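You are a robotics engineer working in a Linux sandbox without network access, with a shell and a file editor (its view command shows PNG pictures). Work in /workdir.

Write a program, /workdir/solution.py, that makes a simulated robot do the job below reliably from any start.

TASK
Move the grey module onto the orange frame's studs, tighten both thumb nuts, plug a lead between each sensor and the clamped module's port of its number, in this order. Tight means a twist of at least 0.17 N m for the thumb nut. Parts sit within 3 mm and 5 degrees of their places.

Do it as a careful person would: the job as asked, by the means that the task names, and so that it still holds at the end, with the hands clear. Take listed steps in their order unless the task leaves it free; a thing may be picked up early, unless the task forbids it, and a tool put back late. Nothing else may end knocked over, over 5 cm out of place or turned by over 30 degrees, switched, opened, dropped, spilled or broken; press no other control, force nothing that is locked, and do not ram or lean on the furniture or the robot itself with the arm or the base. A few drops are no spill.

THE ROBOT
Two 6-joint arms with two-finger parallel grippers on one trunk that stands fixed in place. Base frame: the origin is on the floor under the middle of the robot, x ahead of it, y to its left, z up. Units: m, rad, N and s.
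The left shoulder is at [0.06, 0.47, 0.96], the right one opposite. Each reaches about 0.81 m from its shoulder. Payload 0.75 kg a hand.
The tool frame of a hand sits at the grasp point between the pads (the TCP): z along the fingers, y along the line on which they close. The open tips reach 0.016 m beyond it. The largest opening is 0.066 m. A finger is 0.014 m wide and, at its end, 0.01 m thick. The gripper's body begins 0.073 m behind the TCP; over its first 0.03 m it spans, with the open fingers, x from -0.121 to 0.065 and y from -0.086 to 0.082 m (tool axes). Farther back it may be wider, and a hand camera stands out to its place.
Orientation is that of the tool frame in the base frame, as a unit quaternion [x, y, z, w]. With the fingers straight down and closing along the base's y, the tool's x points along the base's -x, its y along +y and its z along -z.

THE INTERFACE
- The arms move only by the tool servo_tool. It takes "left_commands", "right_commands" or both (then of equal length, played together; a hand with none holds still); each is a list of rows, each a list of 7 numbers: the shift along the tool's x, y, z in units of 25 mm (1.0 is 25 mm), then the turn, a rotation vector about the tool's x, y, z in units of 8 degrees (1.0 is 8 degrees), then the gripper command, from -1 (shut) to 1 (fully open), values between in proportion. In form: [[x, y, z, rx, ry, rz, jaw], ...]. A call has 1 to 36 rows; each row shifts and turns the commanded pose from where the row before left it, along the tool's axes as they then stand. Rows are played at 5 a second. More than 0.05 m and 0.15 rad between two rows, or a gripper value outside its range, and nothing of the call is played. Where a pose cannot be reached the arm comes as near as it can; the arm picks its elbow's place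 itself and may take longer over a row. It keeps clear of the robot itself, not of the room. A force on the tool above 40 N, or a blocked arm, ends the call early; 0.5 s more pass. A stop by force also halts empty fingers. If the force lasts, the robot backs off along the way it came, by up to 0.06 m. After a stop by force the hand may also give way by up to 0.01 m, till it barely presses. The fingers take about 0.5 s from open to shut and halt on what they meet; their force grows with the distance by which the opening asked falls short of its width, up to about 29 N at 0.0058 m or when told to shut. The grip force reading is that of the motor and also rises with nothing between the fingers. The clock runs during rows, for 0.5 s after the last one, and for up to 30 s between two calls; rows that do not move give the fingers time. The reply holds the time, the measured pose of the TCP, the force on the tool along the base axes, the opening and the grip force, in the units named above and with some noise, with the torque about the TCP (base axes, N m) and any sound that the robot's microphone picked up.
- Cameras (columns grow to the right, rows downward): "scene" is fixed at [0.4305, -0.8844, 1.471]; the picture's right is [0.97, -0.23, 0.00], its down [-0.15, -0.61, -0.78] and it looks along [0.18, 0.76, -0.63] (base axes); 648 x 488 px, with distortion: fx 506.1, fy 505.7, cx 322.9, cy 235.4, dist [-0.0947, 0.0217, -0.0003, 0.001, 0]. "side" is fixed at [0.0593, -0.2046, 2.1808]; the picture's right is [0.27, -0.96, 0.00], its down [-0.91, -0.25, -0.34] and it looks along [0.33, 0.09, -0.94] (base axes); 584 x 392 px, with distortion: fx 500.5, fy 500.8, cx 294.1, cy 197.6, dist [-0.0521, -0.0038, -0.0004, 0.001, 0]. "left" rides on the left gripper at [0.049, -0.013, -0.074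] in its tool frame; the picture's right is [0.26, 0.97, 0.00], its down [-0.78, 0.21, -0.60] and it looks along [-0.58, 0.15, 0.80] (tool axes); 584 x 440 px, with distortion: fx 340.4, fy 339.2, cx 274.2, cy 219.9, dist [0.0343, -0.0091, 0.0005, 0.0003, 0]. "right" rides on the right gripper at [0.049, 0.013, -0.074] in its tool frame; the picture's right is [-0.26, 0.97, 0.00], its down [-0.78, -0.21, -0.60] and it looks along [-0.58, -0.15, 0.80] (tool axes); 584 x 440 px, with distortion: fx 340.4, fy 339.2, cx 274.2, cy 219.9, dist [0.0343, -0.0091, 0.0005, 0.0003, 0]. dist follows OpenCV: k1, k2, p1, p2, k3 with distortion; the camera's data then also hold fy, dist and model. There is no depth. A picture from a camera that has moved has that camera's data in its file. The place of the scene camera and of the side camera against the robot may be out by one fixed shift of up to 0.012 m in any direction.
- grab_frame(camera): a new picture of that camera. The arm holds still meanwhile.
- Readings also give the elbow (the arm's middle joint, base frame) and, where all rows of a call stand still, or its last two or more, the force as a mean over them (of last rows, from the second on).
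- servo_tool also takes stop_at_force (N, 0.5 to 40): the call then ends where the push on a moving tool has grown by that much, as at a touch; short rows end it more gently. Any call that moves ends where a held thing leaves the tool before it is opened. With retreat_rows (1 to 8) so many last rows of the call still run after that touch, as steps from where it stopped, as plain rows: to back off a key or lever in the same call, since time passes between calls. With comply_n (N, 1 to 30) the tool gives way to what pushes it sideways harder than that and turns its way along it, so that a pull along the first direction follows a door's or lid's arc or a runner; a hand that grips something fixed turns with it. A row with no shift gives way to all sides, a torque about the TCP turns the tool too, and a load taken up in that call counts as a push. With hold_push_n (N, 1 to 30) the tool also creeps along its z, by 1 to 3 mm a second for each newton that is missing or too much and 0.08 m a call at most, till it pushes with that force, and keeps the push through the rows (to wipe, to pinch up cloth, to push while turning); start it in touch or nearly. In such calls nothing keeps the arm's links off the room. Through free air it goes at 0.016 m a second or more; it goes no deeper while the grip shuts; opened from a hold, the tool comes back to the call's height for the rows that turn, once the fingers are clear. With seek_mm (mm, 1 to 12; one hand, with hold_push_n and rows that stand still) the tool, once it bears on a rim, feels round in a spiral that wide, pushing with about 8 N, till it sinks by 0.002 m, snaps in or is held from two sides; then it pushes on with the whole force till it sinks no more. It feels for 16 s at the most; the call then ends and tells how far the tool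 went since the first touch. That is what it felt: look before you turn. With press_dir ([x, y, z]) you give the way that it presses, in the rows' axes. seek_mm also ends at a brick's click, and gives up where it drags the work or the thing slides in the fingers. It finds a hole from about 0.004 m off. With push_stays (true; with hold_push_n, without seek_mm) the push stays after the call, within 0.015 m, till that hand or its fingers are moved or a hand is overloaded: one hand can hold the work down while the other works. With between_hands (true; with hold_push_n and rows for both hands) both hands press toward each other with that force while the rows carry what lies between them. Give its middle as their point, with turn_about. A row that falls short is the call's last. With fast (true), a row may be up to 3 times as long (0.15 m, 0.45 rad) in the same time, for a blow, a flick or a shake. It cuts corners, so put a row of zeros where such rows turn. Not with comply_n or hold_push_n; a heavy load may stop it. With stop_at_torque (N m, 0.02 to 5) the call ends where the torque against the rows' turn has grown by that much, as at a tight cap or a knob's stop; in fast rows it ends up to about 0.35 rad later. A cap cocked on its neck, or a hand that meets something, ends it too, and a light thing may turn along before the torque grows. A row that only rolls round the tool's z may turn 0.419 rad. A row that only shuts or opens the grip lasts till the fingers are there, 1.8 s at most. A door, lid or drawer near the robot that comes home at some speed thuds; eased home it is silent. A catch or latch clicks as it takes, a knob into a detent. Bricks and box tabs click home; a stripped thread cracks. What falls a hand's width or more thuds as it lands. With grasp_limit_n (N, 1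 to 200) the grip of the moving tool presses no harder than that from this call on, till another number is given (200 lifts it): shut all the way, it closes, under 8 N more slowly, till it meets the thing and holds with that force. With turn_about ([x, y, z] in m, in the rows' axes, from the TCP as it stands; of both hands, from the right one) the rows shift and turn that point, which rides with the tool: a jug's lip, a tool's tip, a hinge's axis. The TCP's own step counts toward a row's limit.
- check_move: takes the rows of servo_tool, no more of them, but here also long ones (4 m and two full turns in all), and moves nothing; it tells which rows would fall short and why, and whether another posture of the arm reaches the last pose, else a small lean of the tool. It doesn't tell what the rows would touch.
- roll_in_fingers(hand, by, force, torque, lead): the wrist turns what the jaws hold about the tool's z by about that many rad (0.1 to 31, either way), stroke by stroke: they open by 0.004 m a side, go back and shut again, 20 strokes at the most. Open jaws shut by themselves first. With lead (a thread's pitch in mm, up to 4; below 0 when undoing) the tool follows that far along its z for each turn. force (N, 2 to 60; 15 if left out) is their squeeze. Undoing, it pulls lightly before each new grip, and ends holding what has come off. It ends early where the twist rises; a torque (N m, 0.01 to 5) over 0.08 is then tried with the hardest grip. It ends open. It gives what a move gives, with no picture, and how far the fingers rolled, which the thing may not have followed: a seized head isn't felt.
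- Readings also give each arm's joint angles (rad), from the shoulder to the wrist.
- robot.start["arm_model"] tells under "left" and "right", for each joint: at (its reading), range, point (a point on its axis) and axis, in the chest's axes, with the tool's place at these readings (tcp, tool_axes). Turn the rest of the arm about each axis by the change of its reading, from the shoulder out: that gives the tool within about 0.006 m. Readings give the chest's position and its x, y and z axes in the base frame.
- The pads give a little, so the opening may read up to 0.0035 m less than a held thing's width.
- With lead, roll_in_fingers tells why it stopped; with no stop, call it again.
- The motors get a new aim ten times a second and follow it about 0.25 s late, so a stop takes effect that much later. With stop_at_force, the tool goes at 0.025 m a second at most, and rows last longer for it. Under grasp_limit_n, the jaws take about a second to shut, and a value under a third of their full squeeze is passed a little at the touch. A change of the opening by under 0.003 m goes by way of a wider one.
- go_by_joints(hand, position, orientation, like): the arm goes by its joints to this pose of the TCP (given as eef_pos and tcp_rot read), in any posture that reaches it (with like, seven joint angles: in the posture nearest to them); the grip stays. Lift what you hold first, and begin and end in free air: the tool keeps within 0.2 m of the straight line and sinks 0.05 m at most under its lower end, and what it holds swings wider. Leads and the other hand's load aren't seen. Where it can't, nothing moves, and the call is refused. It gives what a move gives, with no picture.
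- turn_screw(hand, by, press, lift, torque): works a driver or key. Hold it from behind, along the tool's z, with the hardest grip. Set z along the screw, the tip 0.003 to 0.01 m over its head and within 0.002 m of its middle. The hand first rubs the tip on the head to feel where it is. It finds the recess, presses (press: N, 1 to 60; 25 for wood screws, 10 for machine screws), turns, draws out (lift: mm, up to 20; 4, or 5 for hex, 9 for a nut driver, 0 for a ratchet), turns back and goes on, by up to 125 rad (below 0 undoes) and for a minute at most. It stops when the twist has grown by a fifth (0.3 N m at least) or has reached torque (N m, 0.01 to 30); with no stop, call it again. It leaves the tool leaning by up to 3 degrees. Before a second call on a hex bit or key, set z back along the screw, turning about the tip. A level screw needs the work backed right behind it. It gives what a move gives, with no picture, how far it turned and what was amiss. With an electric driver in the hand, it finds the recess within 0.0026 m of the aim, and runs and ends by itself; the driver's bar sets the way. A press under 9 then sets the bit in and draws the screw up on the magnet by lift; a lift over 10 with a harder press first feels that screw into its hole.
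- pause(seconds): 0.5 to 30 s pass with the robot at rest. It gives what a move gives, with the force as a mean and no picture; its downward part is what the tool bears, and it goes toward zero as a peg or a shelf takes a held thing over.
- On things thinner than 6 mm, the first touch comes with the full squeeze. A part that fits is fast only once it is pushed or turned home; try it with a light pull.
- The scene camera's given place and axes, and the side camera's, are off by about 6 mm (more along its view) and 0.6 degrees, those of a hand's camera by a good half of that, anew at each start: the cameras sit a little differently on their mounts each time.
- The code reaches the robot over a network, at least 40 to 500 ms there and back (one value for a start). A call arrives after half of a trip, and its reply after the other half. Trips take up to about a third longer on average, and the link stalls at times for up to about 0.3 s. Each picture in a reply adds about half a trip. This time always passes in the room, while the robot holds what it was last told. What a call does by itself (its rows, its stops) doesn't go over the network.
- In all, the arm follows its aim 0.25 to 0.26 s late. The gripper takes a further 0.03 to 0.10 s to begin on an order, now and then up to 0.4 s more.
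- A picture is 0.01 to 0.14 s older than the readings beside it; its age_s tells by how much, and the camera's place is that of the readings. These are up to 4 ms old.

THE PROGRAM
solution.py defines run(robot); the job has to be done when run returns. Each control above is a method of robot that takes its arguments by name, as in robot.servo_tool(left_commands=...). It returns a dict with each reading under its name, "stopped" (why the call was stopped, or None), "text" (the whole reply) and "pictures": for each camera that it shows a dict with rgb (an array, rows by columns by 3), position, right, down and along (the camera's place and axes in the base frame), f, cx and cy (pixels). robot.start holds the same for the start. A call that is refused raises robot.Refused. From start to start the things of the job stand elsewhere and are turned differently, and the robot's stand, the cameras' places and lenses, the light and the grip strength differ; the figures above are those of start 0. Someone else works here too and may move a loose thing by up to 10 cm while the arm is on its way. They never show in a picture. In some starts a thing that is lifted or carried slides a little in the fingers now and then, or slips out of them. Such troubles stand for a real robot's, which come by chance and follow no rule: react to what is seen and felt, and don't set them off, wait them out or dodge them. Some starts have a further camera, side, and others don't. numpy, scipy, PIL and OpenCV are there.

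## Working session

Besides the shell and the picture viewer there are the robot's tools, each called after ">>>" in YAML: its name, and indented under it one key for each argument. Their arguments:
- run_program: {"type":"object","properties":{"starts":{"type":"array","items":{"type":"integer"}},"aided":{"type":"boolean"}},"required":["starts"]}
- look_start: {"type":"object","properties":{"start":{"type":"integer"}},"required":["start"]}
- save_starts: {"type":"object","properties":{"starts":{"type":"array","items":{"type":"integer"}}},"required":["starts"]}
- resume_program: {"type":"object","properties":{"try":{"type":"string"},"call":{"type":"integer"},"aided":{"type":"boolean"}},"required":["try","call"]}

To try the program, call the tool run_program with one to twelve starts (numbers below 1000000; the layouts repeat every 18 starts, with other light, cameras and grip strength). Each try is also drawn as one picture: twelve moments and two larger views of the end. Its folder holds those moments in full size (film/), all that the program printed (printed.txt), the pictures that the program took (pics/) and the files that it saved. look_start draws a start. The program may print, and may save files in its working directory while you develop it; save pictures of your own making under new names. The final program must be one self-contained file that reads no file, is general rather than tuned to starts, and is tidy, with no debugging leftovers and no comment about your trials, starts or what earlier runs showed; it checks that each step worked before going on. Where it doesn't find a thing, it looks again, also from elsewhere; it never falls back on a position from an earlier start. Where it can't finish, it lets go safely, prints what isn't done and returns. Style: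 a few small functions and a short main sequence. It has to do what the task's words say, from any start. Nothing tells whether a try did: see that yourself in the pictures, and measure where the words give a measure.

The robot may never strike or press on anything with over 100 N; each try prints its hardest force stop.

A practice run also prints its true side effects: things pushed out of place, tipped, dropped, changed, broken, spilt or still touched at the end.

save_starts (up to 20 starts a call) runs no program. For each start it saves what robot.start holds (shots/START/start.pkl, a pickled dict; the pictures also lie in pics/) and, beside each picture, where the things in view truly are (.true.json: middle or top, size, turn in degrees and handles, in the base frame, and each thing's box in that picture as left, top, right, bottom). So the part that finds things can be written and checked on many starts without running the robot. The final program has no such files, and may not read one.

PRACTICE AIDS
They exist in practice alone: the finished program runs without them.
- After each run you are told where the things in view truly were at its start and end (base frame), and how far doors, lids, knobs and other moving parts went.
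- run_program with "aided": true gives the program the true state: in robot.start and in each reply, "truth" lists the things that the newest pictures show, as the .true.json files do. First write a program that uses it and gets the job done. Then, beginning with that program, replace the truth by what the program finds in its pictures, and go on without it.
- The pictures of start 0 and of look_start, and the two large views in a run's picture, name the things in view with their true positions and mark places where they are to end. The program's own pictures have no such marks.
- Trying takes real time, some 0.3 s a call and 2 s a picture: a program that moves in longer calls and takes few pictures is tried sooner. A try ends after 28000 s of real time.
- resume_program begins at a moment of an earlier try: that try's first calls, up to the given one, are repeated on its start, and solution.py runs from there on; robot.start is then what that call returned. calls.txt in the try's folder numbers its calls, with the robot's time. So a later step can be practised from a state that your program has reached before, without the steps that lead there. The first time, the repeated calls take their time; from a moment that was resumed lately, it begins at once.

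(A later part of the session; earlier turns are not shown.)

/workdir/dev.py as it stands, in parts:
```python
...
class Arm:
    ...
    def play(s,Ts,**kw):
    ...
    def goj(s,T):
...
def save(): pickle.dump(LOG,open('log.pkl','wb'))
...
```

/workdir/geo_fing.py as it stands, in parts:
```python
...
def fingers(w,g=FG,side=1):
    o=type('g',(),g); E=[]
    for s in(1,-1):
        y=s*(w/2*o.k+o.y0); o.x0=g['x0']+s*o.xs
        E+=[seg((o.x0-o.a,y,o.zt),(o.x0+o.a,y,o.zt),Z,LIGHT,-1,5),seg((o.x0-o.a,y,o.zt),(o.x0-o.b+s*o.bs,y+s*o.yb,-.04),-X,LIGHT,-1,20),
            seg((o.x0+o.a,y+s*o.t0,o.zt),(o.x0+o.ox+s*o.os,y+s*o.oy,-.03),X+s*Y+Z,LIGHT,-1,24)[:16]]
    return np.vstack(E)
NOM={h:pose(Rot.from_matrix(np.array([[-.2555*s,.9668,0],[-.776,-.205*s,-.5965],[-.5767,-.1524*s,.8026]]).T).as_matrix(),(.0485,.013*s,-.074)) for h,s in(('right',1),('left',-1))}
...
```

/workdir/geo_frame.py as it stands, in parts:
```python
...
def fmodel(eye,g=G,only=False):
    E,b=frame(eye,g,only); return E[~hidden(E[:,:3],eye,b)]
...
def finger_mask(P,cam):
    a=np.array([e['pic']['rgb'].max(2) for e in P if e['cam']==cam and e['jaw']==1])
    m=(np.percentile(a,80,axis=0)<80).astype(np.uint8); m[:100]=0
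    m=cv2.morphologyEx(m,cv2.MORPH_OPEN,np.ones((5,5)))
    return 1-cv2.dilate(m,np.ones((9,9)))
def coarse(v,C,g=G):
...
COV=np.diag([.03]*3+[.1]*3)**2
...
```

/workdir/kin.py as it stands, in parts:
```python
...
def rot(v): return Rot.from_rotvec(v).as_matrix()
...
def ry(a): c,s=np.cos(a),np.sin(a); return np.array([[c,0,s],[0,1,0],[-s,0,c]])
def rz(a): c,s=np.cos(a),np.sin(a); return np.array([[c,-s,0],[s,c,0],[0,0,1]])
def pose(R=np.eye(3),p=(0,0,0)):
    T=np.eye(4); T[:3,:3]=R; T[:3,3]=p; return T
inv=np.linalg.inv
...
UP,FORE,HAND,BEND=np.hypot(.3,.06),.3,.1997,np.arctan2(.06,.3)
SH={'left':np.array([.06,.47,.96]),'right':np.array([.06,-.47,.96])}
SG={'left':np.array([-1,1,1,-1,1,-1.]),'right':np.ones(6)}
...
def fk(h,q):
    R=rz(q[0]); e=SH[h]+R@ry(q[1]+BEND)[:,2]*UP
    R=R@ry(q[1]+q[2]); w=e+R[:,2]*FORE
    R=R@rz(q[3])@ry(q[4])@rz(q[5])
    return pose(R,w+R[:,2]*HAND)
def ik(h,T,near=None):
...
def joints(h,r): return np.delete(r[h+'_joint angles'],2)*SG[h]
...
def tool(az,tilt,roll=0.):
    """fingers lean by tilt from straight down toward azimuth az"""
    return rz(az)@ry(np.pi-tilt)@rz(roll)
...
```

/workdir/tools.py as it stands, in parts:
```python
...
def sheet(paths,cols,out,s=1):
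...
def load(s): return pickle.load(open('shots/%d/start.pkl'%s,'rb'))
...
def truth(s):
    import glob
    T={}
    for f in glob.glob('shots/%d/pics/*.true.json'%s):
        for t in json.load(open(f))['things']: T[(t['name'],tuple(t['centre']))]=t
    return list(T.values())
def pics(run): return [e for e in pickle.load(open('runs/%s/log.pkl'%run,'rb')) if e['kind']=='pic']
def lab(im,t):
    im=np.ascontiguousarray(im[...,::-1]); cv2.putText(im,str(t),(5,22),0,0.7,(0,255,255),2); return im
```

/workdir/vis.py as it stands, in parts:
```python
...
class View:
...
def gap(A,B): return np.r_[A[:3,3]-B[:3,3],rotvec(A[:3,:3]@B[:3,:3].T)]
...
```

```bash
cd /workdir && python3 - <<'E'
import re
s=open('geo_frame.py').read()
s=re.sub(r"G=dict\(hx=.*\n","G=dict(hx=.0997,hy=.15,th=.0117,sx=-.0562,sp=.076,shx=.0137,shy=.0137,sh=.0359,rx=-.0562,ro=.00878,ri=.0045,lx=-.0853,lhx=.0111,lhy=.0152,bx=.0772,bhx=.0055,bhy=.0597,bh=.0117,tx=.051,ty=.1082,tr=.0029,tz=.0122)\n",s,1)
open('geo_frame.py','w').write(s)
s=open('geo_mod.py').read()
s=re.sub(r"M=dict\(fx=.*\n","M=dict(fx=.0258,fy=.122,ft=.003,bx0=-.0274,bx1=.0274,by=.0657,h=.0445,px=.0077,pp=.032,ro=.0085,ri=.0043,l0=-.0235,l1=-.0072,ly=.0622,hx=.0109,hy=.108,hr=.00335,pz=.046)\n",s,1)
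open('geo_mod.py','w').write(s)
s=open('geo_fing.py').read()
s=re.sub(r"FG=dict\(a=.*\n","FG=dict(a=.00486,zt=.01733,b=.02551,t0=.00247,ox=.01451,oy=.02239,x0=.00268,y0=0.,yb=.00568,xs=0.,bs=0.,os=0.,k=1.)\n",s,1)
open('geo_fing.py','w').write(s)
E
cat > t4.py <<'E'
from geo_frame import *; from geo_fing import *
np.set_printoptions(precision=1,suppress=True,linewidth=170)
FR={0:(.549,-.039),4:(.436,.003),11:(.45,.052)}
out={}
for s in FR:
    P=pics('006_start%d'%s); masks={c:finger_mask([e for e in P if e['tag']=='cal'],c) for c in('left','right')}
    cam={}
    for e in P:
        if e['tag']=='start':
            v=View(e['pic']); h=e['h']
            C,H,n,N=fit(v,lambda eye:fingers(e['r'][h+'_gripper_width']),inv(NOM[h]),np.diag([.004]*3+[.005]*3)**2,(25,16,10,6,4,3,2,2))
            cam[h]=inv(C); given=inv(tcp(h,e['r']))@v.T
            print(s,h,n,N,'cam-nom',gap(cam[h],NOM[h])*([1000]*3+[57.3]*3),'given-nom',gap(given,NOM[h])*([1000]*3+[57.3]*3))
    R=[]
    for e in P:
        if e['tag'] not in('cal','back'): continue
        v=View(e['pic']); v.free=masks[e['cam']]
        C=coarse(v,inv(v.T)@pose(p=(*FR[s],.78)))
        C,H,n,N=fit(v,lambda e:fmodel(e,G,True),C,COV,(20,14,10,7,5,4))
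        C,H,n,N=fit(v,lambda e:fmodel(e,G),C,COV,(4,3,2,2))
        R.append(dict(h=e['h'],tag=e['tag'],C=C,H=H,n=n,N=N,r=e['r'],cmd=e['cmd'],T=v.T))
    print([ (int(r['n']),r['N']) for r in R])
    out[s]=dict(cam=cam,R=R)
pickle.dump(out,open('v/cal006.pkl','wb'))
E
time python3 t4.py
```

```text
0 left 75.55133502930403 82 cam-nom [ 1.4 -0.7 -2.2 -0.   0.1 -0.1] given-nom [-0.1 -0.1  0.2  0.  -0.  -0.1]
0 right 81.96967376768589 82 cam-nom [ 1.4  2.4  1.3 -0.1 -0.   0.4] given-nom [-0.2  0.5 -0.5 -0.  -0.   0. ]
[(301, 307), (306, 316), (281, 308), (274, 330), (203, 212), (218, 232), (187, 204), (189, 191), (250, 262), (180, 184), (183, 183), (268, 272), (284, 290), (272, 275), (207, 214), (297, 377), (234, 246), (300, 351), (272, 286), (277, 284), (271, 292), (287, 294), (283, 288), (308, 327), (239, 247), (232, 266), (235, 267), (237, 270), (177, 209), (289, 327), (319, 340), (199, 232), (256, 271), (255, 268), (260, 278), (313, 335), (207, 211), (169, 174), (304, 330), (237, 251), (234, 243), (247, 262), (88, 89), (327, 349), (247, 256), (240, 285), (168, 176), (163, 171), (148, 161), (202, 206), (293, 336), (150, 176), (206, 233), (231, 286), (242, 292), (213, 279), (153, 155), (197, 200), (279, 284), (213, 230), (207, 224)]
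4 left 79.0 82 cam-nom [-4.8 -0.6  2.6 -0.   0.1 -0. ] given-nom [ 0.1 -0.1  0.3  0.1 -0.  -0.1]
4 right 82.0 82 cam-nom [-1.  -1.5 -0.5  0.1  0.1  0.2] given-nom [-0.7  0.1 -0.8  0.  -0.   0. ]
[(320, 329), (306, 310), (179, 186), (301, 341), (317, 319), (316, 320), (294, 305), (265, 269), (285, 286), (211, 236), (240, 250), (204, 209), (204, 209), (201, 204), (221, 269), (271, 280), (292, 296), (240, 253), (233, 271), (248, 285), (229, 269), (220, 221), (176, 182), (253, 320), (203, 210), (217, 225), (200, 206), (218, 227), (217, 219), (337, 340), (325, 344), (305, 320), (219, 220), (224, 224), (194, 198), (89, 224), (273, 328), (310, 355), (206, 212), (338, 353), (333, 346), (341, 361), (258, 289), (176, 210), (196, 202), (195, 196), (120, 120), (119, 119), (90, 103), (274, 305), (253, 257), (240, 253), (229, 264), (193, 197), (206, 209), (167, 172), (116, 124), (213, 213), (203, 232), (241, 251), (183, 202), (190, 208), (186, 209), (283, 313), (345, 404), (193, 253), (239, 247), (189, 192), (198, 205), (186, 188), (227, 232), (173, 176), (255, 277), (241, 290), (225, 260), (222, 258), (217, 251), (181, 246), (239, 254), (285, 292), (299, 311), (276, 294), (274, 292), (266, 285)]
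11 left 77.0 82 cam-nom [ 0.6 -0.4  5.6 -0.2  0.1  0.2] given-nom [-0.2  0.1  0.3 -0.  -0.1 -0. ]
11 right 82.0 82 cam-nom [-0.4  2.3 -1.4 -0.2 -0.2  0. ] given-nom [-0.7  0.3 -1.2 -0.1 -0.   0.1]
[(307, 313), (311, 325), (197, 210), (300, 345), (193, 206), (188, 203), (170, 187), (278, 285), (280, 296), (206, 233), (148, 155), (202, 206), (212, 212), (197, 201), (230, 261), (285, 298), (294, 307), (167, 174), (208, 215), (206, 215), (203, 210), (212, 212), (200, 207), (256, 326), (223, 232), (201, 206), (190, 193), (205, 209), (212, 218), (327, 333), (325, 343), (325, 342), (180, 190), (193, 202), (167, 174), (88, 229), (258, 284), (319, 373), (228, 234), (310, 330), (295, 315), (317, 340), (276, 306), (219, 242), (128, 128), (210, 210), (218, 219), (214, 219), (214, 218), (271, 291), (207, 209), (251, 261), (212, 233), (163, 167), (176, 180), (153, 157), (118, 121), (196, 198), (221, 233), (207, 227), (269, 286), (288, 302), (139, 271), (179, 209), (235, 240), (150, 151), (229, 239), (265, 317), (267, 320), (264, 313), (244, 260), (319, 325), (272, 298), (202, 226), (220, 255), (205, 241), (224, 259), (278, 333), (201, 245), (161, 309), (271, 289), (197, 216), (191, 204), (209, 234)]<stdin>:3: DeprecationWarning: 'count' is passed as positional argument
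<stdin>:6: DeprecationWarning: 'count' is passed as positional argument
<stdin>:9: DeprecationWarning: 'count' is passed as positional argument

real	1m15.392s
user	1m14.706s
sys	0m0.584s
```

```bash
cd /workdir && cat > t5.py <<'E'
from vis import *; import pickle
from scipy.optimize import least_squares
np.set_printoptions(precision=2,suppress=True,linewidth=190)
D=pickle.load(open('v/cal006.pkl','rb'))
FR={0:(.549,-.039),4:(.436,.003),11:(.45,.052)}
def chain(h,q):
    R0=rz(q[0]); e=SH[h]+R0@ry(q[1]+BEND)[:,2]*UP
    R2=R0@ry(q[1]+q[2]); w=e+R2[:,2]*FORE
    R3=R2@rz(q[3]); R4=R3@ry(q[4]); R5=R4@rz(q[5])
    ax=[Z,R0[:,1],R0[:,1],R2[:,2],R3[:,1],R4[:,2]]; pt=[SH[h],SH[h],e,w,w,w]
    return np.array(ax),np.array(pt),pose(R5,w+R5[:,2]*HAND)
def grav(h,q):
    ax,pt,T=chain(h,q); e,w=pt[2],pt[3]
    ms=[(1.0,(SH[h]+e)/2,1),(.9,(e+w)/2,2),(.8,w+T[:3,2]*.09,5)]
    t=np.zeros(6)
    for m,c,last in ms:
        for j in range(last+1): t[j]+=np.cross(c-pt[j],[0,0,-9.81*m])@ax[j]
    return t
if __name__=='__main__':
  for s in D:
    for h in SH:
        R=[r for r in D[s]['R'] if r['h']==h and r['n']>.75*r['N'] and r['n']>140]
        if len(R)<20: continue
        for r in R:
            r['q']=joints(h,r['r']); r['qc']=ik(h,r['cmd'],r['q']); r['g']=grav(h,r['q'])
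        def res(x,mode):
            F=pose(rot(x[3:6]),np.r_[FR[s],.78]+x[:3]); cam=D[s]['cam'][h]@pose(rot(x[9:12]),x[6:9]); out=[]
            for r in R:
                q=r['q']+x[12:18]
                if mode>=1: q=q+x[18:24]*r['g']
                if mode>=2: q=q+x[24:30]*np.tanh(r['g']/.05)
                if mode>=3: q=q+x[30:36]*r['q']
                if mode>=4: q=q+x[36:42]*np.sin(r['q'])+x[42:48]*np.cos(r['q'])
                T=fk(h,q); Tm=F@inv(r['C'])@inv(cam); g=gap(Tm,T); out.append(np.r_[g[:3]/.001,g[3:]/.004])
            pri=x/np.r_[[.01,.01,.003,.003,.003,.03],[.0007]*3,[.003]*3,[.05]*6,[.02]*6,[.01]*6,[.02]*6,[.02]*12]
            return np.r_[np.ravel(out),pri]
        for mode in range(5):
            o=least_squares(res,np.zeros(48),args=(mode,),loss='soft_l1',x_scale=.01); e=o.fun[:-48].reshape(-1,6)
            print(s,h,len(R),'mode',mode,'rms mm',e[:,:3].std(0),'deg',e[:,3:].std(0)*.23)
            if mode in(0,4):
                x=o.x; print('   F',x[:3]*1000,np.degrees(x[3:6]),'cam',x[6:9]*1000,np.degrees(x[9:12]),'off',np.degrees(x[12:18]))
            if mode==4: print('   k',np.degrees(x[18:24]),'b',np.degrees(x[24:30]),'gain',x[30:36]*100,'sin',np.degrees(x[36:42]),'cos',np.degrees(x[42:48]))
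E
time python3 t5.py
```

```text
0 left 42 mode 0 rms mm [0.42 0.38 0.58] deg [0.1  0.11 0.08]
   F [ 2.93 -8.03  1.14] [ 0.15 -0.11  0.54] cam [-0.03  0.14 -0.82] [ 0.07 -0.    0.  ] off [ 1.02 -0.29  0.19 -1.58  0.81  0.42]
0 left 42 mode 1 rms mm [0.39 0.35 0.59] deg [0.09 0.11 0.07]
0 left 42 mode 2 rms mm [0.39 0.35 0.59] deg [0.09 0.11 0.07]
0 left 42 mode 3 rms mm [0.38 0.33 0.59] deg [0.09 0.11 0.07]
0 left 42 mode 4 rms mm [0.39 0.32 0.55] deg [0.09 0.1  0.07]
   F [ 2.99 -8.18  1.26] [ 0.15 -0.11  0.53] cam [-0.    0.04 -0.54] [ 0.07 -0.    0.  ] off [ 1.03 -0.92  0.22 -1.46  0.69  0.42]
   k [ 0.    0.09  0.08 -0.11 -0.13  0.  ] b [-0.   -0.04  0.01  0.02  0.06  0.  ] gain [-0.07 -0.22  0.03 -0.34  0.12  0.06] sin [ 0.12 -0.1  -0.36  0.2   0.12 -0.05] cos [ 0.06  0.05 -0.33 -0.12  0.05 -0.01]
4 left 41 mode 0 rms mm [0.37 0.36 0.47] deg [0.07 0.11 0.07]
   F [ 11.55 -10.62   0.21] [ 0.13  0.07 -0.61] cam [ 0.28 -0.11 -0.7 ] [ 0.09 -0.07 -0.07] off [ 0.5  -0.25  0.14 -3.57 -0.65  0.79]
4 left 41 mode 1 rms mm [0.37 0.37 0.46] deg [0.07 0.1  0.07]
4 left 41 mode 2 rms mm [0.37 0.36 0.46] deg [0.07 0.1  0.07]
4 left 41 mode 3 rms mm [0.36 0.37 0.46] deg [0.07 0.11 0.07]
4 left 41 mode 4 rms mm [0.37 0.37 0.45] deg [0.07 0.1  0.07]
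   F [ 11.7 -11.3   0.5] [ 0.08  0.05 -0.63] cam [ 0.27 -0.1  -0.61] [ 0.09 -0.07 -0.07] off [ 0.65 -0.55  0.65 -3.54 -0.83  0.79]
   k [-0.    0.02 -0.1  -0.02 -0.11  0.  ] b [ 0.   -0.02  0.03  0.01 -0.    0.  ] gain [ 0.04  0.08 -0.24 -0.1   0.04  0.03] sin [ 0.1   0.07 -0.09  0.15  0.2  -0.04] cos [-0.13  0.24 -0.27 -0.05  0.11 -0.02]
4 right 37 mode 0 rms mm [0.24 0.35 0.42] deg [0.09 0.08 0.09]
   F [9.73 3.52 1.21] [ 0.07 -0.02  0.83] cam [-0.18 -0.02 -1.32] [-0.06  0.03  0.04] off [ 0.85 -0.29  0.41  0.07 -1.2   1.23]
4 right 37 mode 1 rms mm [0.24 0.36 0.43] deg [0.09 0.08 0.09]
4 right 37 mode 2 rms mm [0.24 0.37 0.43] deg [0.09 0.07 0.09]
4 right 37 mode 3 rms mm [0.24 0.36 0.41] deg [0.09 0.07 0.09]
4 right 37 mode 4 rms mm [0.24 0.36 0.41] deg [0.09 0.07 0.08]
   F [10.05  4.01 -0.04] [ 0.02 -0.    0.85] cam [-0.19 -0.29 -0.78] [-0.07  0.03  0.04] off [ 0.7  -0.04 -0.26  0.17 -1.1   1.25]
   k [ 0.   -0.    0.15 -0.02 -0.08 -0.  ] b [ 0.   -0.   -0.01  0.07  0.06  0.  ] gain [ 0.12  0.1   0.13  0.   -0.01 -0.04] sin [ 0.06  0.01 -0.12  0.03  0.02  0.05] cos [ 0.11 -0.09 -0.25 -0.12 -0.2  -0.02]
11 left 41 mode 0 rms mm [0.36 0.32 0.4 ] deg [0.09 0.12 0.06]
   F [-1.19 -0.48 -0.58] [-0.03  0.34  0.24] cam [ 0.22  0.22 -1.58] [-0.02 -0.01 -0.02] off [ 0.3   0.04  0.42 -0.06  0.26 -0.39]
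11 left 41 mode 1 rms mm [0.35 0.33 0.4 ] deg [0.08 0.11 0.06]
11 left 41 mode 2 rms mm [0.35 0.33 0.4 ] deg [0.08 0.11 0.06]
11 left 41 mode 3 rms mm [0.34 0.35 0.39] deg [0.08 0.11 0.06]
11 left 41 mode 4 rms mm [0.35 0.34 0.39] deg [0.08 0.11 0.06]
   F [-0.78 -0.87  0.24] [-0.09  0.26  0.22] cam [ 0.2   0.04 -1.09] [-0.04 -0.01 -0.02] off [ 0.31  0.1  -0.43 -0.12  0.53 -0.37]
   k [ 0.    0.    0.1  -0.23 -0.18 -0.  ] b [-0.    0.   -0.02 -0.02  0.03  0.  ] gain [ 0.02  0.06  0.53 -0.35 -0.01  0.04] sin [ 0.08  0.02 -0.01  0.13 -0.22 -0.04] cos [ 0.07 -0.2   0.17  0.09 -0.04 -0.01]
11 right 38 mode 0 rms mm [0.45 0.44 0.55] deg [0.11 0.07 0.12]
   F [4.59 0.47 2.98] [-0.03 -0.07  0.52] cam [-0.57 -0.61 -0.89] [-0.37  0.33  0.23] off [ 1.69 -0.12 -0.21 -3.31 -2.26 -1.82]
11 right 38 mode 1 rms mm [0.46 0.43 0.55] deg [0.11 0.07 0.12]
11 right 38 mode 2 rms mm [0.47 0.41 0.55] deg [0.1  0.07 0.12]
11 right 38 mode 3 rms mm [0.47 0.43 0.53] deg [0.11 0.06 0.11]
11 right 38 mode 4 rms mm [0.42 0.39 0.51] deg [0.1  0.07 0.09]
   F [4.3  0.75 1.53] [-0.08 -0.03  0.55] cam [-0.6  -0.66 -0.79] [-0.36  0.33  0.24] off [ 1.17 -0.11  0.31 -2.88 -2.63 -1.8 ]
   k [-0.   -0.   -0.23  0.07  0.05  0.  ] b [ 0.   -0.    0.01  0.03  0.23 -0.  ] gain [ 0.1   0.11  0.13  0.13 -0.36 -0.05] sin [ 0.34  0.11  0.16 -0.03  0.46  0.17] cos [ 0.4   0.1   0.12 -0.46 -0.09 -0.06]
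real	4m12.744s
user	4m46.376s
sys	0m0.192s
```

```bash
cd /workdir
cat > t6.py <<'E'
from t5 import *
import matplotlib
E
cat > t6.py <<'E'
from t5 import *
for s in (4,11):
  L=pickle.load(open('runs/006_start%d/log.pkl'%s,'rb'))
  for h in SH:
    M=[e for e in L if e['kind']=='move' and e['h']==h and not e['r']['stopped'] and 'out of reach' not in e['r']['text']]
    Q=np.array([joints(h,e['r']) for e in M]); Qc=np.array([ik(h,e['cmd'],q) for e,q in zip(M,Q)]); Gr=np.array([grav(h,q) for q in Q])
    dq=np.degrees(Q-Qc); mv=np.sign(np.diff(Qc,axis=0,prepend=Qc[:1]))
    ok=np.abs(np.diff(Qc,axis=0,prepend=Qc[:1]))>.1
    print(s,h,len(M))
    for j in range(6):
        m=ok[:,j]; A=np.c_[np.ones(m.sum()),Gr[m,j],mv[m,j],mv[m,j]*np.abs(Gr[m,j])]; x=np.linalg.lstsq(A,dq[m,j],rcond=None)[0]
        print('  j',j,'const,grav,dir,dir*|g|',x,'res',(dq[m,j]-A@x).std().round(2),'g range',Gr[m,j].min().round(2),Gr[m,j].max().round(2),'dq range',dq[:,j].min().round(2),dq[:,j].max().round(2))
print(np.c_[dq,np.degrees(np.diff(Qc,axis=0,prepend=Qc[:1]))][:30])
E
python3 t6.py
```

```text
4 left 47
  j 0 const,grav,dir,dir*|g| [-0.06  0.   -0.15  0.  ] res 0.15 g range 0.0 0.0 dq range -0.45 0.39
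  j 1 const,grav,dir,dir*|g| [ 0.02  0.13 -0.34 -0.05] res 0.19 g range 2.62 9.86 dq range -0.06 2.38
  j 2 const,grav,dir,dir*|g| [-1.33  0.46 -1.27  0.3 ] res 0.42 g range 2.83 3.92 dq range -1.82 1.38
  j 3 const,grav,dir,dir*|g| [-0.54 -2.73 -0.11  1.04] res 0.52 g range -0.34 0.33 dq range -2.69 0.54
  j 4 const,grav,dir,dir*|g| [-0.45 -0.61 -0.26  1.71] res 0.36 g range -0.19 0.37 dq range -1.5 0.42
  j 5 const,grav,dir,dir*|g| [ 0.43  0.   -0.51 -0.  ] res 0.79 g range -0.0 0.0 dq range -1.19 2.89
4 right 47
  j 0 const,grav,dir,dir*|g| [-0.03  0.   -0.14  0.  ] res 0.16 g range 0.0 0.0 dq range -0.41 0.54
  j 1 const,grav,dir,dir*|g| [ 0.79  0.06  0.31 -0.13] res 0.23 g range 2.67 9.45 dq range 0.01 2.65
  j 2 const,grav,dir,dir*|g| [-2.58  0.7   2.78 -0.87] res 0.59 g range 2.84 3.83 dq range -1.82 1.34
  j 3 const,grav,dir,dir*|g| [-0.04 -6.67 -0.01 -4.91] res 0.54 g range -0.22 0.48 dq range -1.0 2.37
  j 4 const,grav,dir,dir*|g| [-0.56  0.78 -0.34  2.04] res 0.44 g range -0.38 0.39 dq range -1.5 0.37
  j 5 const,grav,dir,dir*|g| [-0.09 -0.   -0.31  0.  ] res 0.6 g range -0.0 0.0 dq range -2.51 1.65
11 left 46
  j 0 const,grav,dir,dir*|g| [-0.01  0.   -0.23  0.  ] res 0.16 g range 0.0 0.0 dq range -0.46 0.61
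  j 1 const,grav,dir,dir*|g| [ 0.33  0.09 -0.55 -0.01] res 0.26 g range 2.64 9.72 dq range -0.09 2.4
  j 2 const,grav,dir,dir*|g| [-2.37  0.79 -1.23  0.31] res 0.43 g range 2.71 3.85 dq range -1.03 1.29
  j 3 const,grav,dir,dir*|g| [-0.23 -2.7  -0.14  1.  ] res 0.47 g range -0.33 0.42 dq range -2.31 1.01
  j 4 const,grav,dir,dir*|g| [-0.71 -0.44 -0.23  1.26] res 0.4 g range -0.05 0.37 dq range -1.79 -0.08
  j 5 const,grav,dir,dir*|g| [ 0.61  0.   -0.37  0.  ] res 0.85 g range -0.0 0.0 dq range -1.48 2.77
11 right 47
  j 0 const,grav,dir,dir*|g| [ 0.02  0.   -0.19  0.  ] res 0.13 g range 0.0 0.0 dq range -0.44 0.43
  j 1 const,grav,dir,dir*|g| [-0.02  0.13 -0.38 -0.05] res 0.4 g range 2.61 9.87 dq range -0.69 2.12
  j 2 const,grav,dir,dir*|g| [-4.28  1.24  2.7  -0.84] res 0.74 g range 3.26 3.92 dq range -1.62 2.34
  j 3 const,grav,dir,dir*|g| [ 0.17 -1.09 -0.39  2.37] res 0.35 g range -0.27 0.31 dq range -1.61 2.28
  j 4 const,grav,dir,dir*|g| [-0.9   0.86 -0.23  0.87] res 0.49 g range -0.0 0.31 dq range -2.42 0.32
  j 5 const,grav,dir,dir*|g| [ 0.03  0.   -0.32 -0.  ] res 0.58 g range -0.0 0.0 dq range -2.5 1.22
[[  -0.08    0.8     0.73    0.92   -1.39   -0.19    0.      0.      0.      0.      0.      0.  ]
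 [  -0.19    0.08    1.34    0.06   -1.1    -0.4    58.32   74.   -100.36  -15.64   14.38  115.03]
 [   0.43    1.62    0.19   -0.4    -0.98    0.14   -4.4   -31.74   56.27    5.56  -29.97    4.55]
 [   0.03    0.44    0.23   -0.07   -0.31    0.33  -15.01   26.68  -36.43   26.08    6.89  -98.16]
 [  -0.42   -0.69    2.34    0.19   -1.58   -0.21    0.62    6.64  -22.11  -13.79   26.88   65.51]
 [  -0.39    0.21    0.68    0.03   -0.61    0.53    3.41    5.28   -5.27   -0.07    3.61  -87.54]
 [   0.07   -0.36    2.11   -0.25   -1.41    0.36    0.      0.      0.      0.      0.      0.  ]
 [  -0.1     0.56    0.28    0.03   -0.38   -0.16    0.      0.      0.      0.      0.      0.  ]
 [   0.16    1.55   -0.01    0.86   -0.51   -0.45  -20.08  -35.14   75.69   21.58  -53.38  -82.91]
 [  -0.34   -0.36    1.9     0.11   -1.36   -0.24   17.12    5.23  -26.38  -25.84   28.24   56.8 ]
 [  -0.36    0.07    0.41    0.03   -1.11   -0.5     2.54    4.49    2.46    9.76  -16.24  140.92]
 [  -0.34    1.17   -0.31   -0.05   -0.6     0.75    7.55   -1.32    1.52  -21.8     3.9   -56.53]
 [   0.1     0.18    0.74   -0.21   -0.69    0.79  -13.62    6.6   -13.37   17.29   12.07  -52.81]
 [   0.22    0.3     0.85    0.08   -0.46   -0.13    0.     -0.      0.      0.     -0.      0.  ]
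 [  -0.01    1.79    0.17   -0.15   -0.98    0.56    0.      0.      0.      0.      0.      0.  ]
 [   0.38    1.89   -0.4    -0.03   -0.87    0.26   -4.06   -5.49   19.64    5.21   -9.5  -132.68]
 [  -0.24   -0.12    1.32   -0.05   -0.98    0.1    11.28   12.26  -35.18  -15.91   20.34  118.08]
 [   0.24    0.17   -0.22   -0.12   -0.6     0.43   -8.67    2.23    4.7    10.38   -2.62  -47.02]
 [   0.13   -0.07    1.18    0.06   -1.      0.32   -4.19    4.14  -16.58    9.05    4.01  -87.33]
 [  -0.21    1.85   -0.27   -0.5    -0.47    1.22   23.65   -9.31   38.23  -50.43  -38.63  -10.07]
 [  -0.21    0.82   -1.13   -0.45    0.04    0.88    0.      0.      0.      0.      0.      0.  ]
 [   0.19    2.02    0.53   -0.91   -0.24    0.59    0.      0.      0.      0.      0.      0.  ]
 [   0.34    2.11    0.11   -0.3    -0.13   -0.27   -1.24   -1.18   -4.97   30.97   -2.23  219.16]
 [   0.27    0.9    -0.52   -0.03    0.04    0.25  -17.12   11.13  -31.34   17.72   43.03 -160.83]
 [  -0.33    1.85   -0.08    0.07   -0.28    0.03    6.44   -8.74   12.06  -25.6   -12.57  246.54]
 [   0.28    1.7    -0.21    0.18   -0.68    0.15  -20.61   -3.29   16.63   34.91   -8.94 -249.19]
 [  -0.26    1.52   -0.05    0.91   -0.86   -1.84   13.38  -31.28   52.03   25.68  -27.09   90.74]
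 [  -0.09    0.21    1.04    1.08   -0.97   -1.5     0.      0.     -0.      0.      0.      0.  ]
 [   0.42    1.3     0.06    0.62   -0.97   -0.92    0.      0.      0.      0.      0.      0.  ]
 [   0.23    0.36    0.53    0.22   -0.73    0.26   -9.03   44.43  -72.49  -29.79   36.88 -141.5 ]]
```

```bash
cd /workdir && python3 - <<'E'
from tools import *
P=[e for e in pics('006_start4') if e['tag']=='hand']+[e for e in pics('006_start11') if e['tag']=='hand']
g=lambda im:(255*(im/255.)**.55).astype(np.uint8)
sheet([lab(g(e['pic']['rgb']),i) for i,e in enumerate(P)],3,'v/a.png')
for s in range(18):
    T=truth(s); d=load(s)
    print(s,d['chest position'],[(t['name'][:14],t['centre'],t['yaw']) for t in T if 'card' in t['name'] or 'sheet' in t['name']][:3])
print(set(t['name'] for s in range(18) for t in truth(s)))
E
cat > solution.py <<'E'
import sys; sys.path.insert(0,'/workdir')
from dev import *
D=np.radians
def run(robot):
    A={h:Arm(robot,h) for h in SH}
    try:
        for h,T in(('right',pose(tool(.8,D(58)),[.56,0.02,1.0])),('left',pose(tool(0,D(10)),[.4,.3,.95]))):
            a=A[h]; q=ik(h,T)
            if h=='right':
                A['left'].goj(pose(tool(0,0),[.3,.42,1.0]))
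            like=np.insert(q*SG[h],2,0)
            r=robot.go_by_joints(hand=h,position=[float(x) for x in T[:3,3]],orientation=[float(x) for x in Rot.from_matrix(T[:3,:3]).as_quat()],like=[float(x) for x in like])
            print(r['text']); print(T,like); a.cmd=T; a.last=r
            for x in np.r_[np.arange(0,2.4,.2),np.arange(2.4,-2.4,-.2),np.arange(-2.4,.1,.2)]:
                a.play([fk(h,q+D(x))])
            if h=='right': a.goj(pose(tool(0,0),[.3,-.42,1.0]))
    finally: save()
E
```

```text
0 [0.0, -0.0001, 0.96] []
1 [0.0001, -0.0, 0.9601] []
2 [0.0001, 0.0002, 0.9599] []
3 [0.0001, 0.0, 0.9599] []
4 [-0.0001, 0.0001, 0.96] []
5 [-0.0, -0.0, 0.96] []
6 [-0.0002, -0.0001, 0.96] []
7 [-0.0001, 0.0001, 0.96] []
8 [-0.0001, -0.0002, 0.9601] []
9 [0.0001, 0.0001, 0.96] []
10 [0.0002, -0.0001, 0.9599] []
11 [0.0001, -0.0001, 0.9601] []
12 [-0.0001, -0.0, 0.9601] []
13 [-0.0, -0.0, 0.96] []
14 [-0.0002, 0.0001, 0.9601] []
15 [-0.0, -0.0001, 0.9598] []
16 [-0.0, -0.0001, 0.9601] []
17 [0.0001, 0.0002, 0.96] []
{'thumb nut', 'sensor lead', 'lead plug', 'wiring chart', 'small electronic module', 'leaflet'}
```

View /workdir/v/a.png

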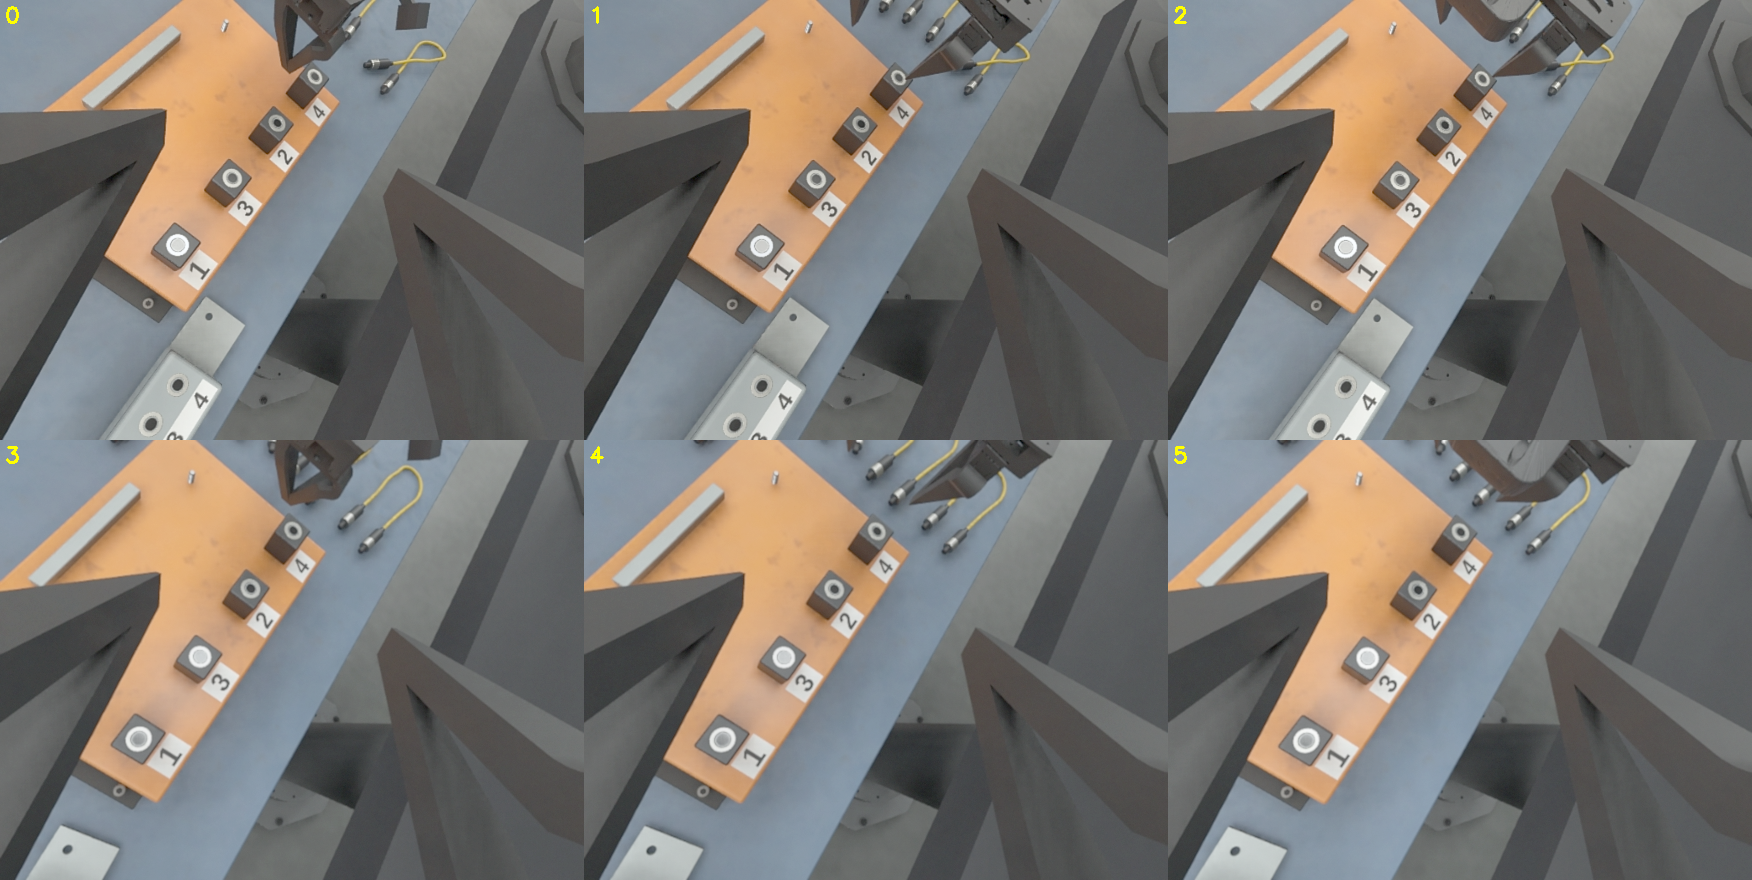

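>>> run_program:
  starts: [4,11]
  aided: true

```text
start 4: the program ran to its end; ended at 104 s after 102 calls; force stops 0; side effects: none; picture: runs/007_start4/film.png
truly, at the start (base frame, m): small electronic module middle [0.314, 0.247, 0.763], turned -90.0 degrees; thumb nut middle [0.444, 0.385, 0.75], turned -88.0 degrees; thumb nut middle [0.54, 0.29, 0.75], turned -38.0 degrees; sensor lead middle [0.287, -0.363, 0.748]; lead plug middle [0.303, -0.273, 0.749], turned -22.0 degrees; lead plug middle [0.333, -0.285, 0.747], turned -37.0 degrees; sensor lead middle [0.42, -0.387, 0.743]; lead plug middle [0.396, -0.298, 0.747], turned 3.0 degrees; lead plug middle [0.437, -0.292, 0.747], turned 3.0 degrees; sensor lead middle [0.5, -0.366, 0.743]; lead plug middle [0.471, -0.275, 0.747], turned -178.0 degrees; lead plug middle [0.51, -0.271, 0.747], turned -175.0 degrees; sensor lead middle [0.574, -0.28, 0.743]; lead plug middle [0.61, -0.192, 0.747], turned 142.0 degrees; lead plug middle [0.643, -0.214, 0.747], turned 145.0 degrees
truly, at the end (base frame, m): small electronic module middle [0.314, 0.247, 0.763], turned -90.0 degrees; thumb nut middle [0.444, 0.385, 0.75], turned -88.0 degrees; thumb nut middle [0.54, 0.29, 0.75], turned -38.0 degrees; sensor lead middle [0.287, -0.363, 0.748]; lead plug middle [0.303, -0.273, 0.749], turned -22.0 degrees; lead plug middle [0.333, -0.285, 0.747], turned -37.0 degrees; sensor lead middle [0.42, -0.387, 0.743]; lead plug middle [0.396, -0.298, 0.747], turned 3.0 degrees; lead plug middle [0.437, -0.292, 0.747], turned 3.0 degrees; sensor lead middle [0.5, -0.366, 0.743]; lead plug middle [0.471, -0.275, 0.747], turned -178.0 degrees; lead plug middle [0.51, -0.271, 0.747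], turned -175.0 degrees; sensor lead middle [0.574, -0.28, 0.743]; lead plug middle [0.61, -0.192, 0.747], turned 142.0 degrees; lead plug middle [0.643, -0.214, 0.747], turned 145.0 degrees; leaflet middle [0.784, 0.156, 0.873], turned -82.0 degrees
time: 5.0
left_eef_pos: [0.3005, 0.4173, 0.9909]
left_tcp_rot: [-0.001, 1.0, -0.008, -0.006]
left_force: [5.1, -2.5, 2.4]
left_wrist_torque: [0.12, 0.11, 0.04]
left_gripper_width: 0.066
left_gripper_force: 0.0
left_joint angles: [0.202, -0.337, 0.0, 2.15, 0.019, 1.337, 0.199]
left_elbow: [0.0206, 0.4782, 1.2611]
right_eef_pos: [0.5594, 0.0146, 0.9823]
right_tcp_rot: [-0.34, 0.816, 0.181, 0.432]
right_force: [-9.8, -10.5, 0.0]
right_wrist_torque: [-0.01, 0.13, -0.03]
right_gripper_width: 0.0658
right_gripper_force: 0.0
right_joint angles: [0.764, 0.688, 0.0, 1.082, 0.061, 0.396, -0.07]
right_elbow: [0.2318, -0.3077, 1.1559]
chest position: [-0.0001, 0.0001, 0.96]
chest axes: [[1.0, 0.0, 0.0], [0.0, 1.0, 0.0], [0.0, 0.0, 1.0]]
[[-0.36919831 -0.71735609  0.5908408   0.56      ]
 [-0.38014081  0.69670671  0.60835247  0.02      ]
 [-0.8480481   0.         -0.52991926  1.        ]
 [ 0.          0.          0.          1.        ]] [ 0.76741649  0.67847406  0.          1.06003462  0.072387    0.3919565
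 -0.08418549]
time: 57.6
left_eef_pos: [0.3944, 0.3037, 0.9429]
left_tcp_rot: [0.003, 0.997, 0.006, 0.073]
left_force: [-6.7, 3.6, -2.0]
left_wrist_torque: [-0.01, 0.11, -0.03]
left_gripper_width: 0.066
left_gripper_force: 0.0
left_joint angles: [0.504, 0.044, 0.0, 1.927, -0.091, 1.052, 0.538]
left_elbow: [0.1247, 0.4352, 1.257]
right_eef_pos: [0.2994, -0.42, 0.9977]
right_tcp_rot: [-0.003, 1.0, -0.002, -0.007]
right_force: [6.6, 2.4, 1.6]
right_wrist_torque: [0.04, -0.06, 0.07]
right_gripper_width: 0.0658
right_gripper_force: 0.0
right_joint angles: [0.206, -0.344, 0.0, 2.133, -0.002, 1.368, 0.201]
right_elbow: [0.0146, -0.4771, 1.2642]
chest position: [-0.0001, 0.0001, 0.96]
chest axes: [[1.0, 0.0, 0.0], [0.0, 1.0, 0.0], [0.0, 0.0, 1.0]]
[[-0.98480775  0.          0.17364818  0.4       ]
 [ 0.          1.          0.          0.3       ]
 [-0.17364818  0.         -0.98480775  0.95      ]
 [ 0.          0.          0.          1.        ]] [ 0.50804008  0.03594786  0.          1.91379889 -0.09804593  1.04109242
  0.55121872]

start 11: the program ran to its end; ended at 88 s after 102 calls; force stops 0; side effects: none; picture: runs/007_start11/film.png
truly, at the start (base frame, m): small electronic module middle [0.364, 0.373, 0.763], turned -84.0 degrees; thumb nut middle [0.467, 0.38, 0.75], turned 92.0 degrees; thumb nut middle [0.451, 0.295, 0.75], turned -77.0 degrees; sensor lead middle [0.307, -0.282, 0.743]; lead plug middle [0.305, -0.187, 0.747], turned 165.0 degrees; lead plug middle [0.344, -0.195, 0.747], turned 168.0 degrees; sensor lead middle [0.403, -0.284, 0.743]; lead plug middle [0.396, -0.19, 0.747], turned 167.0 degrees; lead plug middle [0.436, -0.196, 0.747], turned 170.0 degrees; sensor lead middle [0.531, -0.29, 0.743]; lead plug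 middle [0.479, -0.211, 0.747], turned -163.0 degrees; lead plug middle [0.517, -0.196, 0.747], turned -160.0 degrees; sensor lead middle [0.616, -0.178, 0.743]; lead plug middle [0.593, -0.086, 0.747], turned 178.0 degrees; lead plug middle [0.633, -0.084, 0.747], turned -179.0 degrees
truly, at the end (base frame, m): small electronic module middle [0.364, 0.373, 0.763], turned -84.0 degrees; thumb nut middle [0.467, 0.38, 0.75], turned 92.0 degrees; thumb nut middle [0.451, 0.295, 0.75], turned -77.0 degrees; sensor lead middle [0.307, -0.282, 0.743]; lead plug middle [0.305, -0.187, 0.747], turned 165.0 degrees; lead plug middle [0.344, -0.195, 0.747], turned 168.0 degrees; sensor lead middle [0.403, -0.284, 0.743]; lead plug middle [0.396, -0.19, 0.747], turned 167.0 degrees; lead plug middle [0.436, -0.196, 0.747], turned 170.0 degrees; sensor lead middle [0.531, -0.29, 0.743]; lead plug middle [0.479, -0.211, 0.747], turned -163.0 degrees; lead plug middle [0.517, -0.196, 0.747], turned -160.0 degrees; sensor lead middle [0.616, -0.178, 0.743]; lead plug middle [0.593, -0.086, 0.747], turned 178.0 degrees; lead plug middle [0.633, -0.084, 0.747], turned -179.0 degrees; leaflet middle [0.719, 0.307, 0.873], turned -86.0 degrees
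time: 4.4
left_eef_pos: [0.2998, 0.4175, 0.9929]
left_tcp_rot: [0.0, 1.0, -0.005, -0.002]
left_force: [5.1, -1.3, 1.9]
left_wrist_torque: [0.06, 0.09, 0.05]
left_gripper_width: 0.066
left_gripper_force: 0.1
left_joint angles: [0.206, -0.347, 0.0, 2.152, 0.012, 1.339, 0.202]
left_elbow: [0.0166, 0.4788, 1.2609]
right_eef_pos: [0.5548, 0.0193, 0.9822]
right_tcp_rot: [-0.345, 0.815, 0.185, 0.427]
right_force: [-11.3, -10.3, -1.1]
right_wrist_torque: [-0.05, 0.17, -0.02]
right_gripper_width: 0.066
right_gripper_force: 0.0
right_joint angles: [0.771, 0.689, 0.0, 1.075, 0.075, 0.408, -0.084]
right_elbow: [0.2307, -0.3042, 1.1534]
chest position: [0.0001, -0.0001, 0.9601]
chest axes: [[1.0, 0.0, 0.0], [0.0, 1.0, 0.0], [0.0, 0.0, 1.0]]
[[-0.36919831 -0.71735609  0.5908408   0.56      ]
 [-0.38014081  0.69670671  0.60835247  0.02      ]
 [-0.8480481   0.         -0.52991926  1.        ]
 [ 0.          0.          0.          1.        ]] [ 0.76741649  0.67847406  0.          1.06003462  0.072387    0.3919565
 -0.08418549]
time: 49.0
left_eef_pos: [0.3946, 0.3043, 0.9434]
left_tcp_rot: [0.001, 0.997, 0.004, 0.074]
left_force: [-4.7, 4.6, -1.4]
left_wrist_torque: [-0.04, 0.1, -0.07]
left_gripper_width: 0.066
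left_gripper_force: 0.0
left_joint angles: [0.503, 0.04, 0.0, 1.929, -0.089, 1.047, 0.538]
left_elbow: [0.1233, 0.4343, 1.2557]
right_eef_pos: [0.3001, -0.4185, 0.9952]
right_tcp_rot: [-0.006, 1.0, -0.001, -0.008]
right_force: [4.6, 1.8, 0.6]
right_wrist_torque: [-0.03, -0.12, 0.13]
right_gripper_width: 0.066
right_gripper_force: 0.0
right_joint angles: [0.209, -0.339, 0.0, 2.138, 0.002, 1.36, 0.197]
right_elbow: [0.0184, -0.4785, 1.2621]
chest position: [0.0001, -0.0001, 0.9601]
chest axes: [[1.0, 0.0, 0.0], [0.0, 1.0, 0.0], [0.0, 0.0, 1.0]]
[[-0.98480775  0.          0.17364818  0.4       ]
 [ 0.          1.          0.          0.3       ]
 [-0.17364818  0.         -0.98480775  0.95      ]
 [ 0.          0.          0.          1.        ]] [ 0.50804008  0.03594786  0.          1.91379889 -0.09804593  1.04109242
  0.55121872]
```

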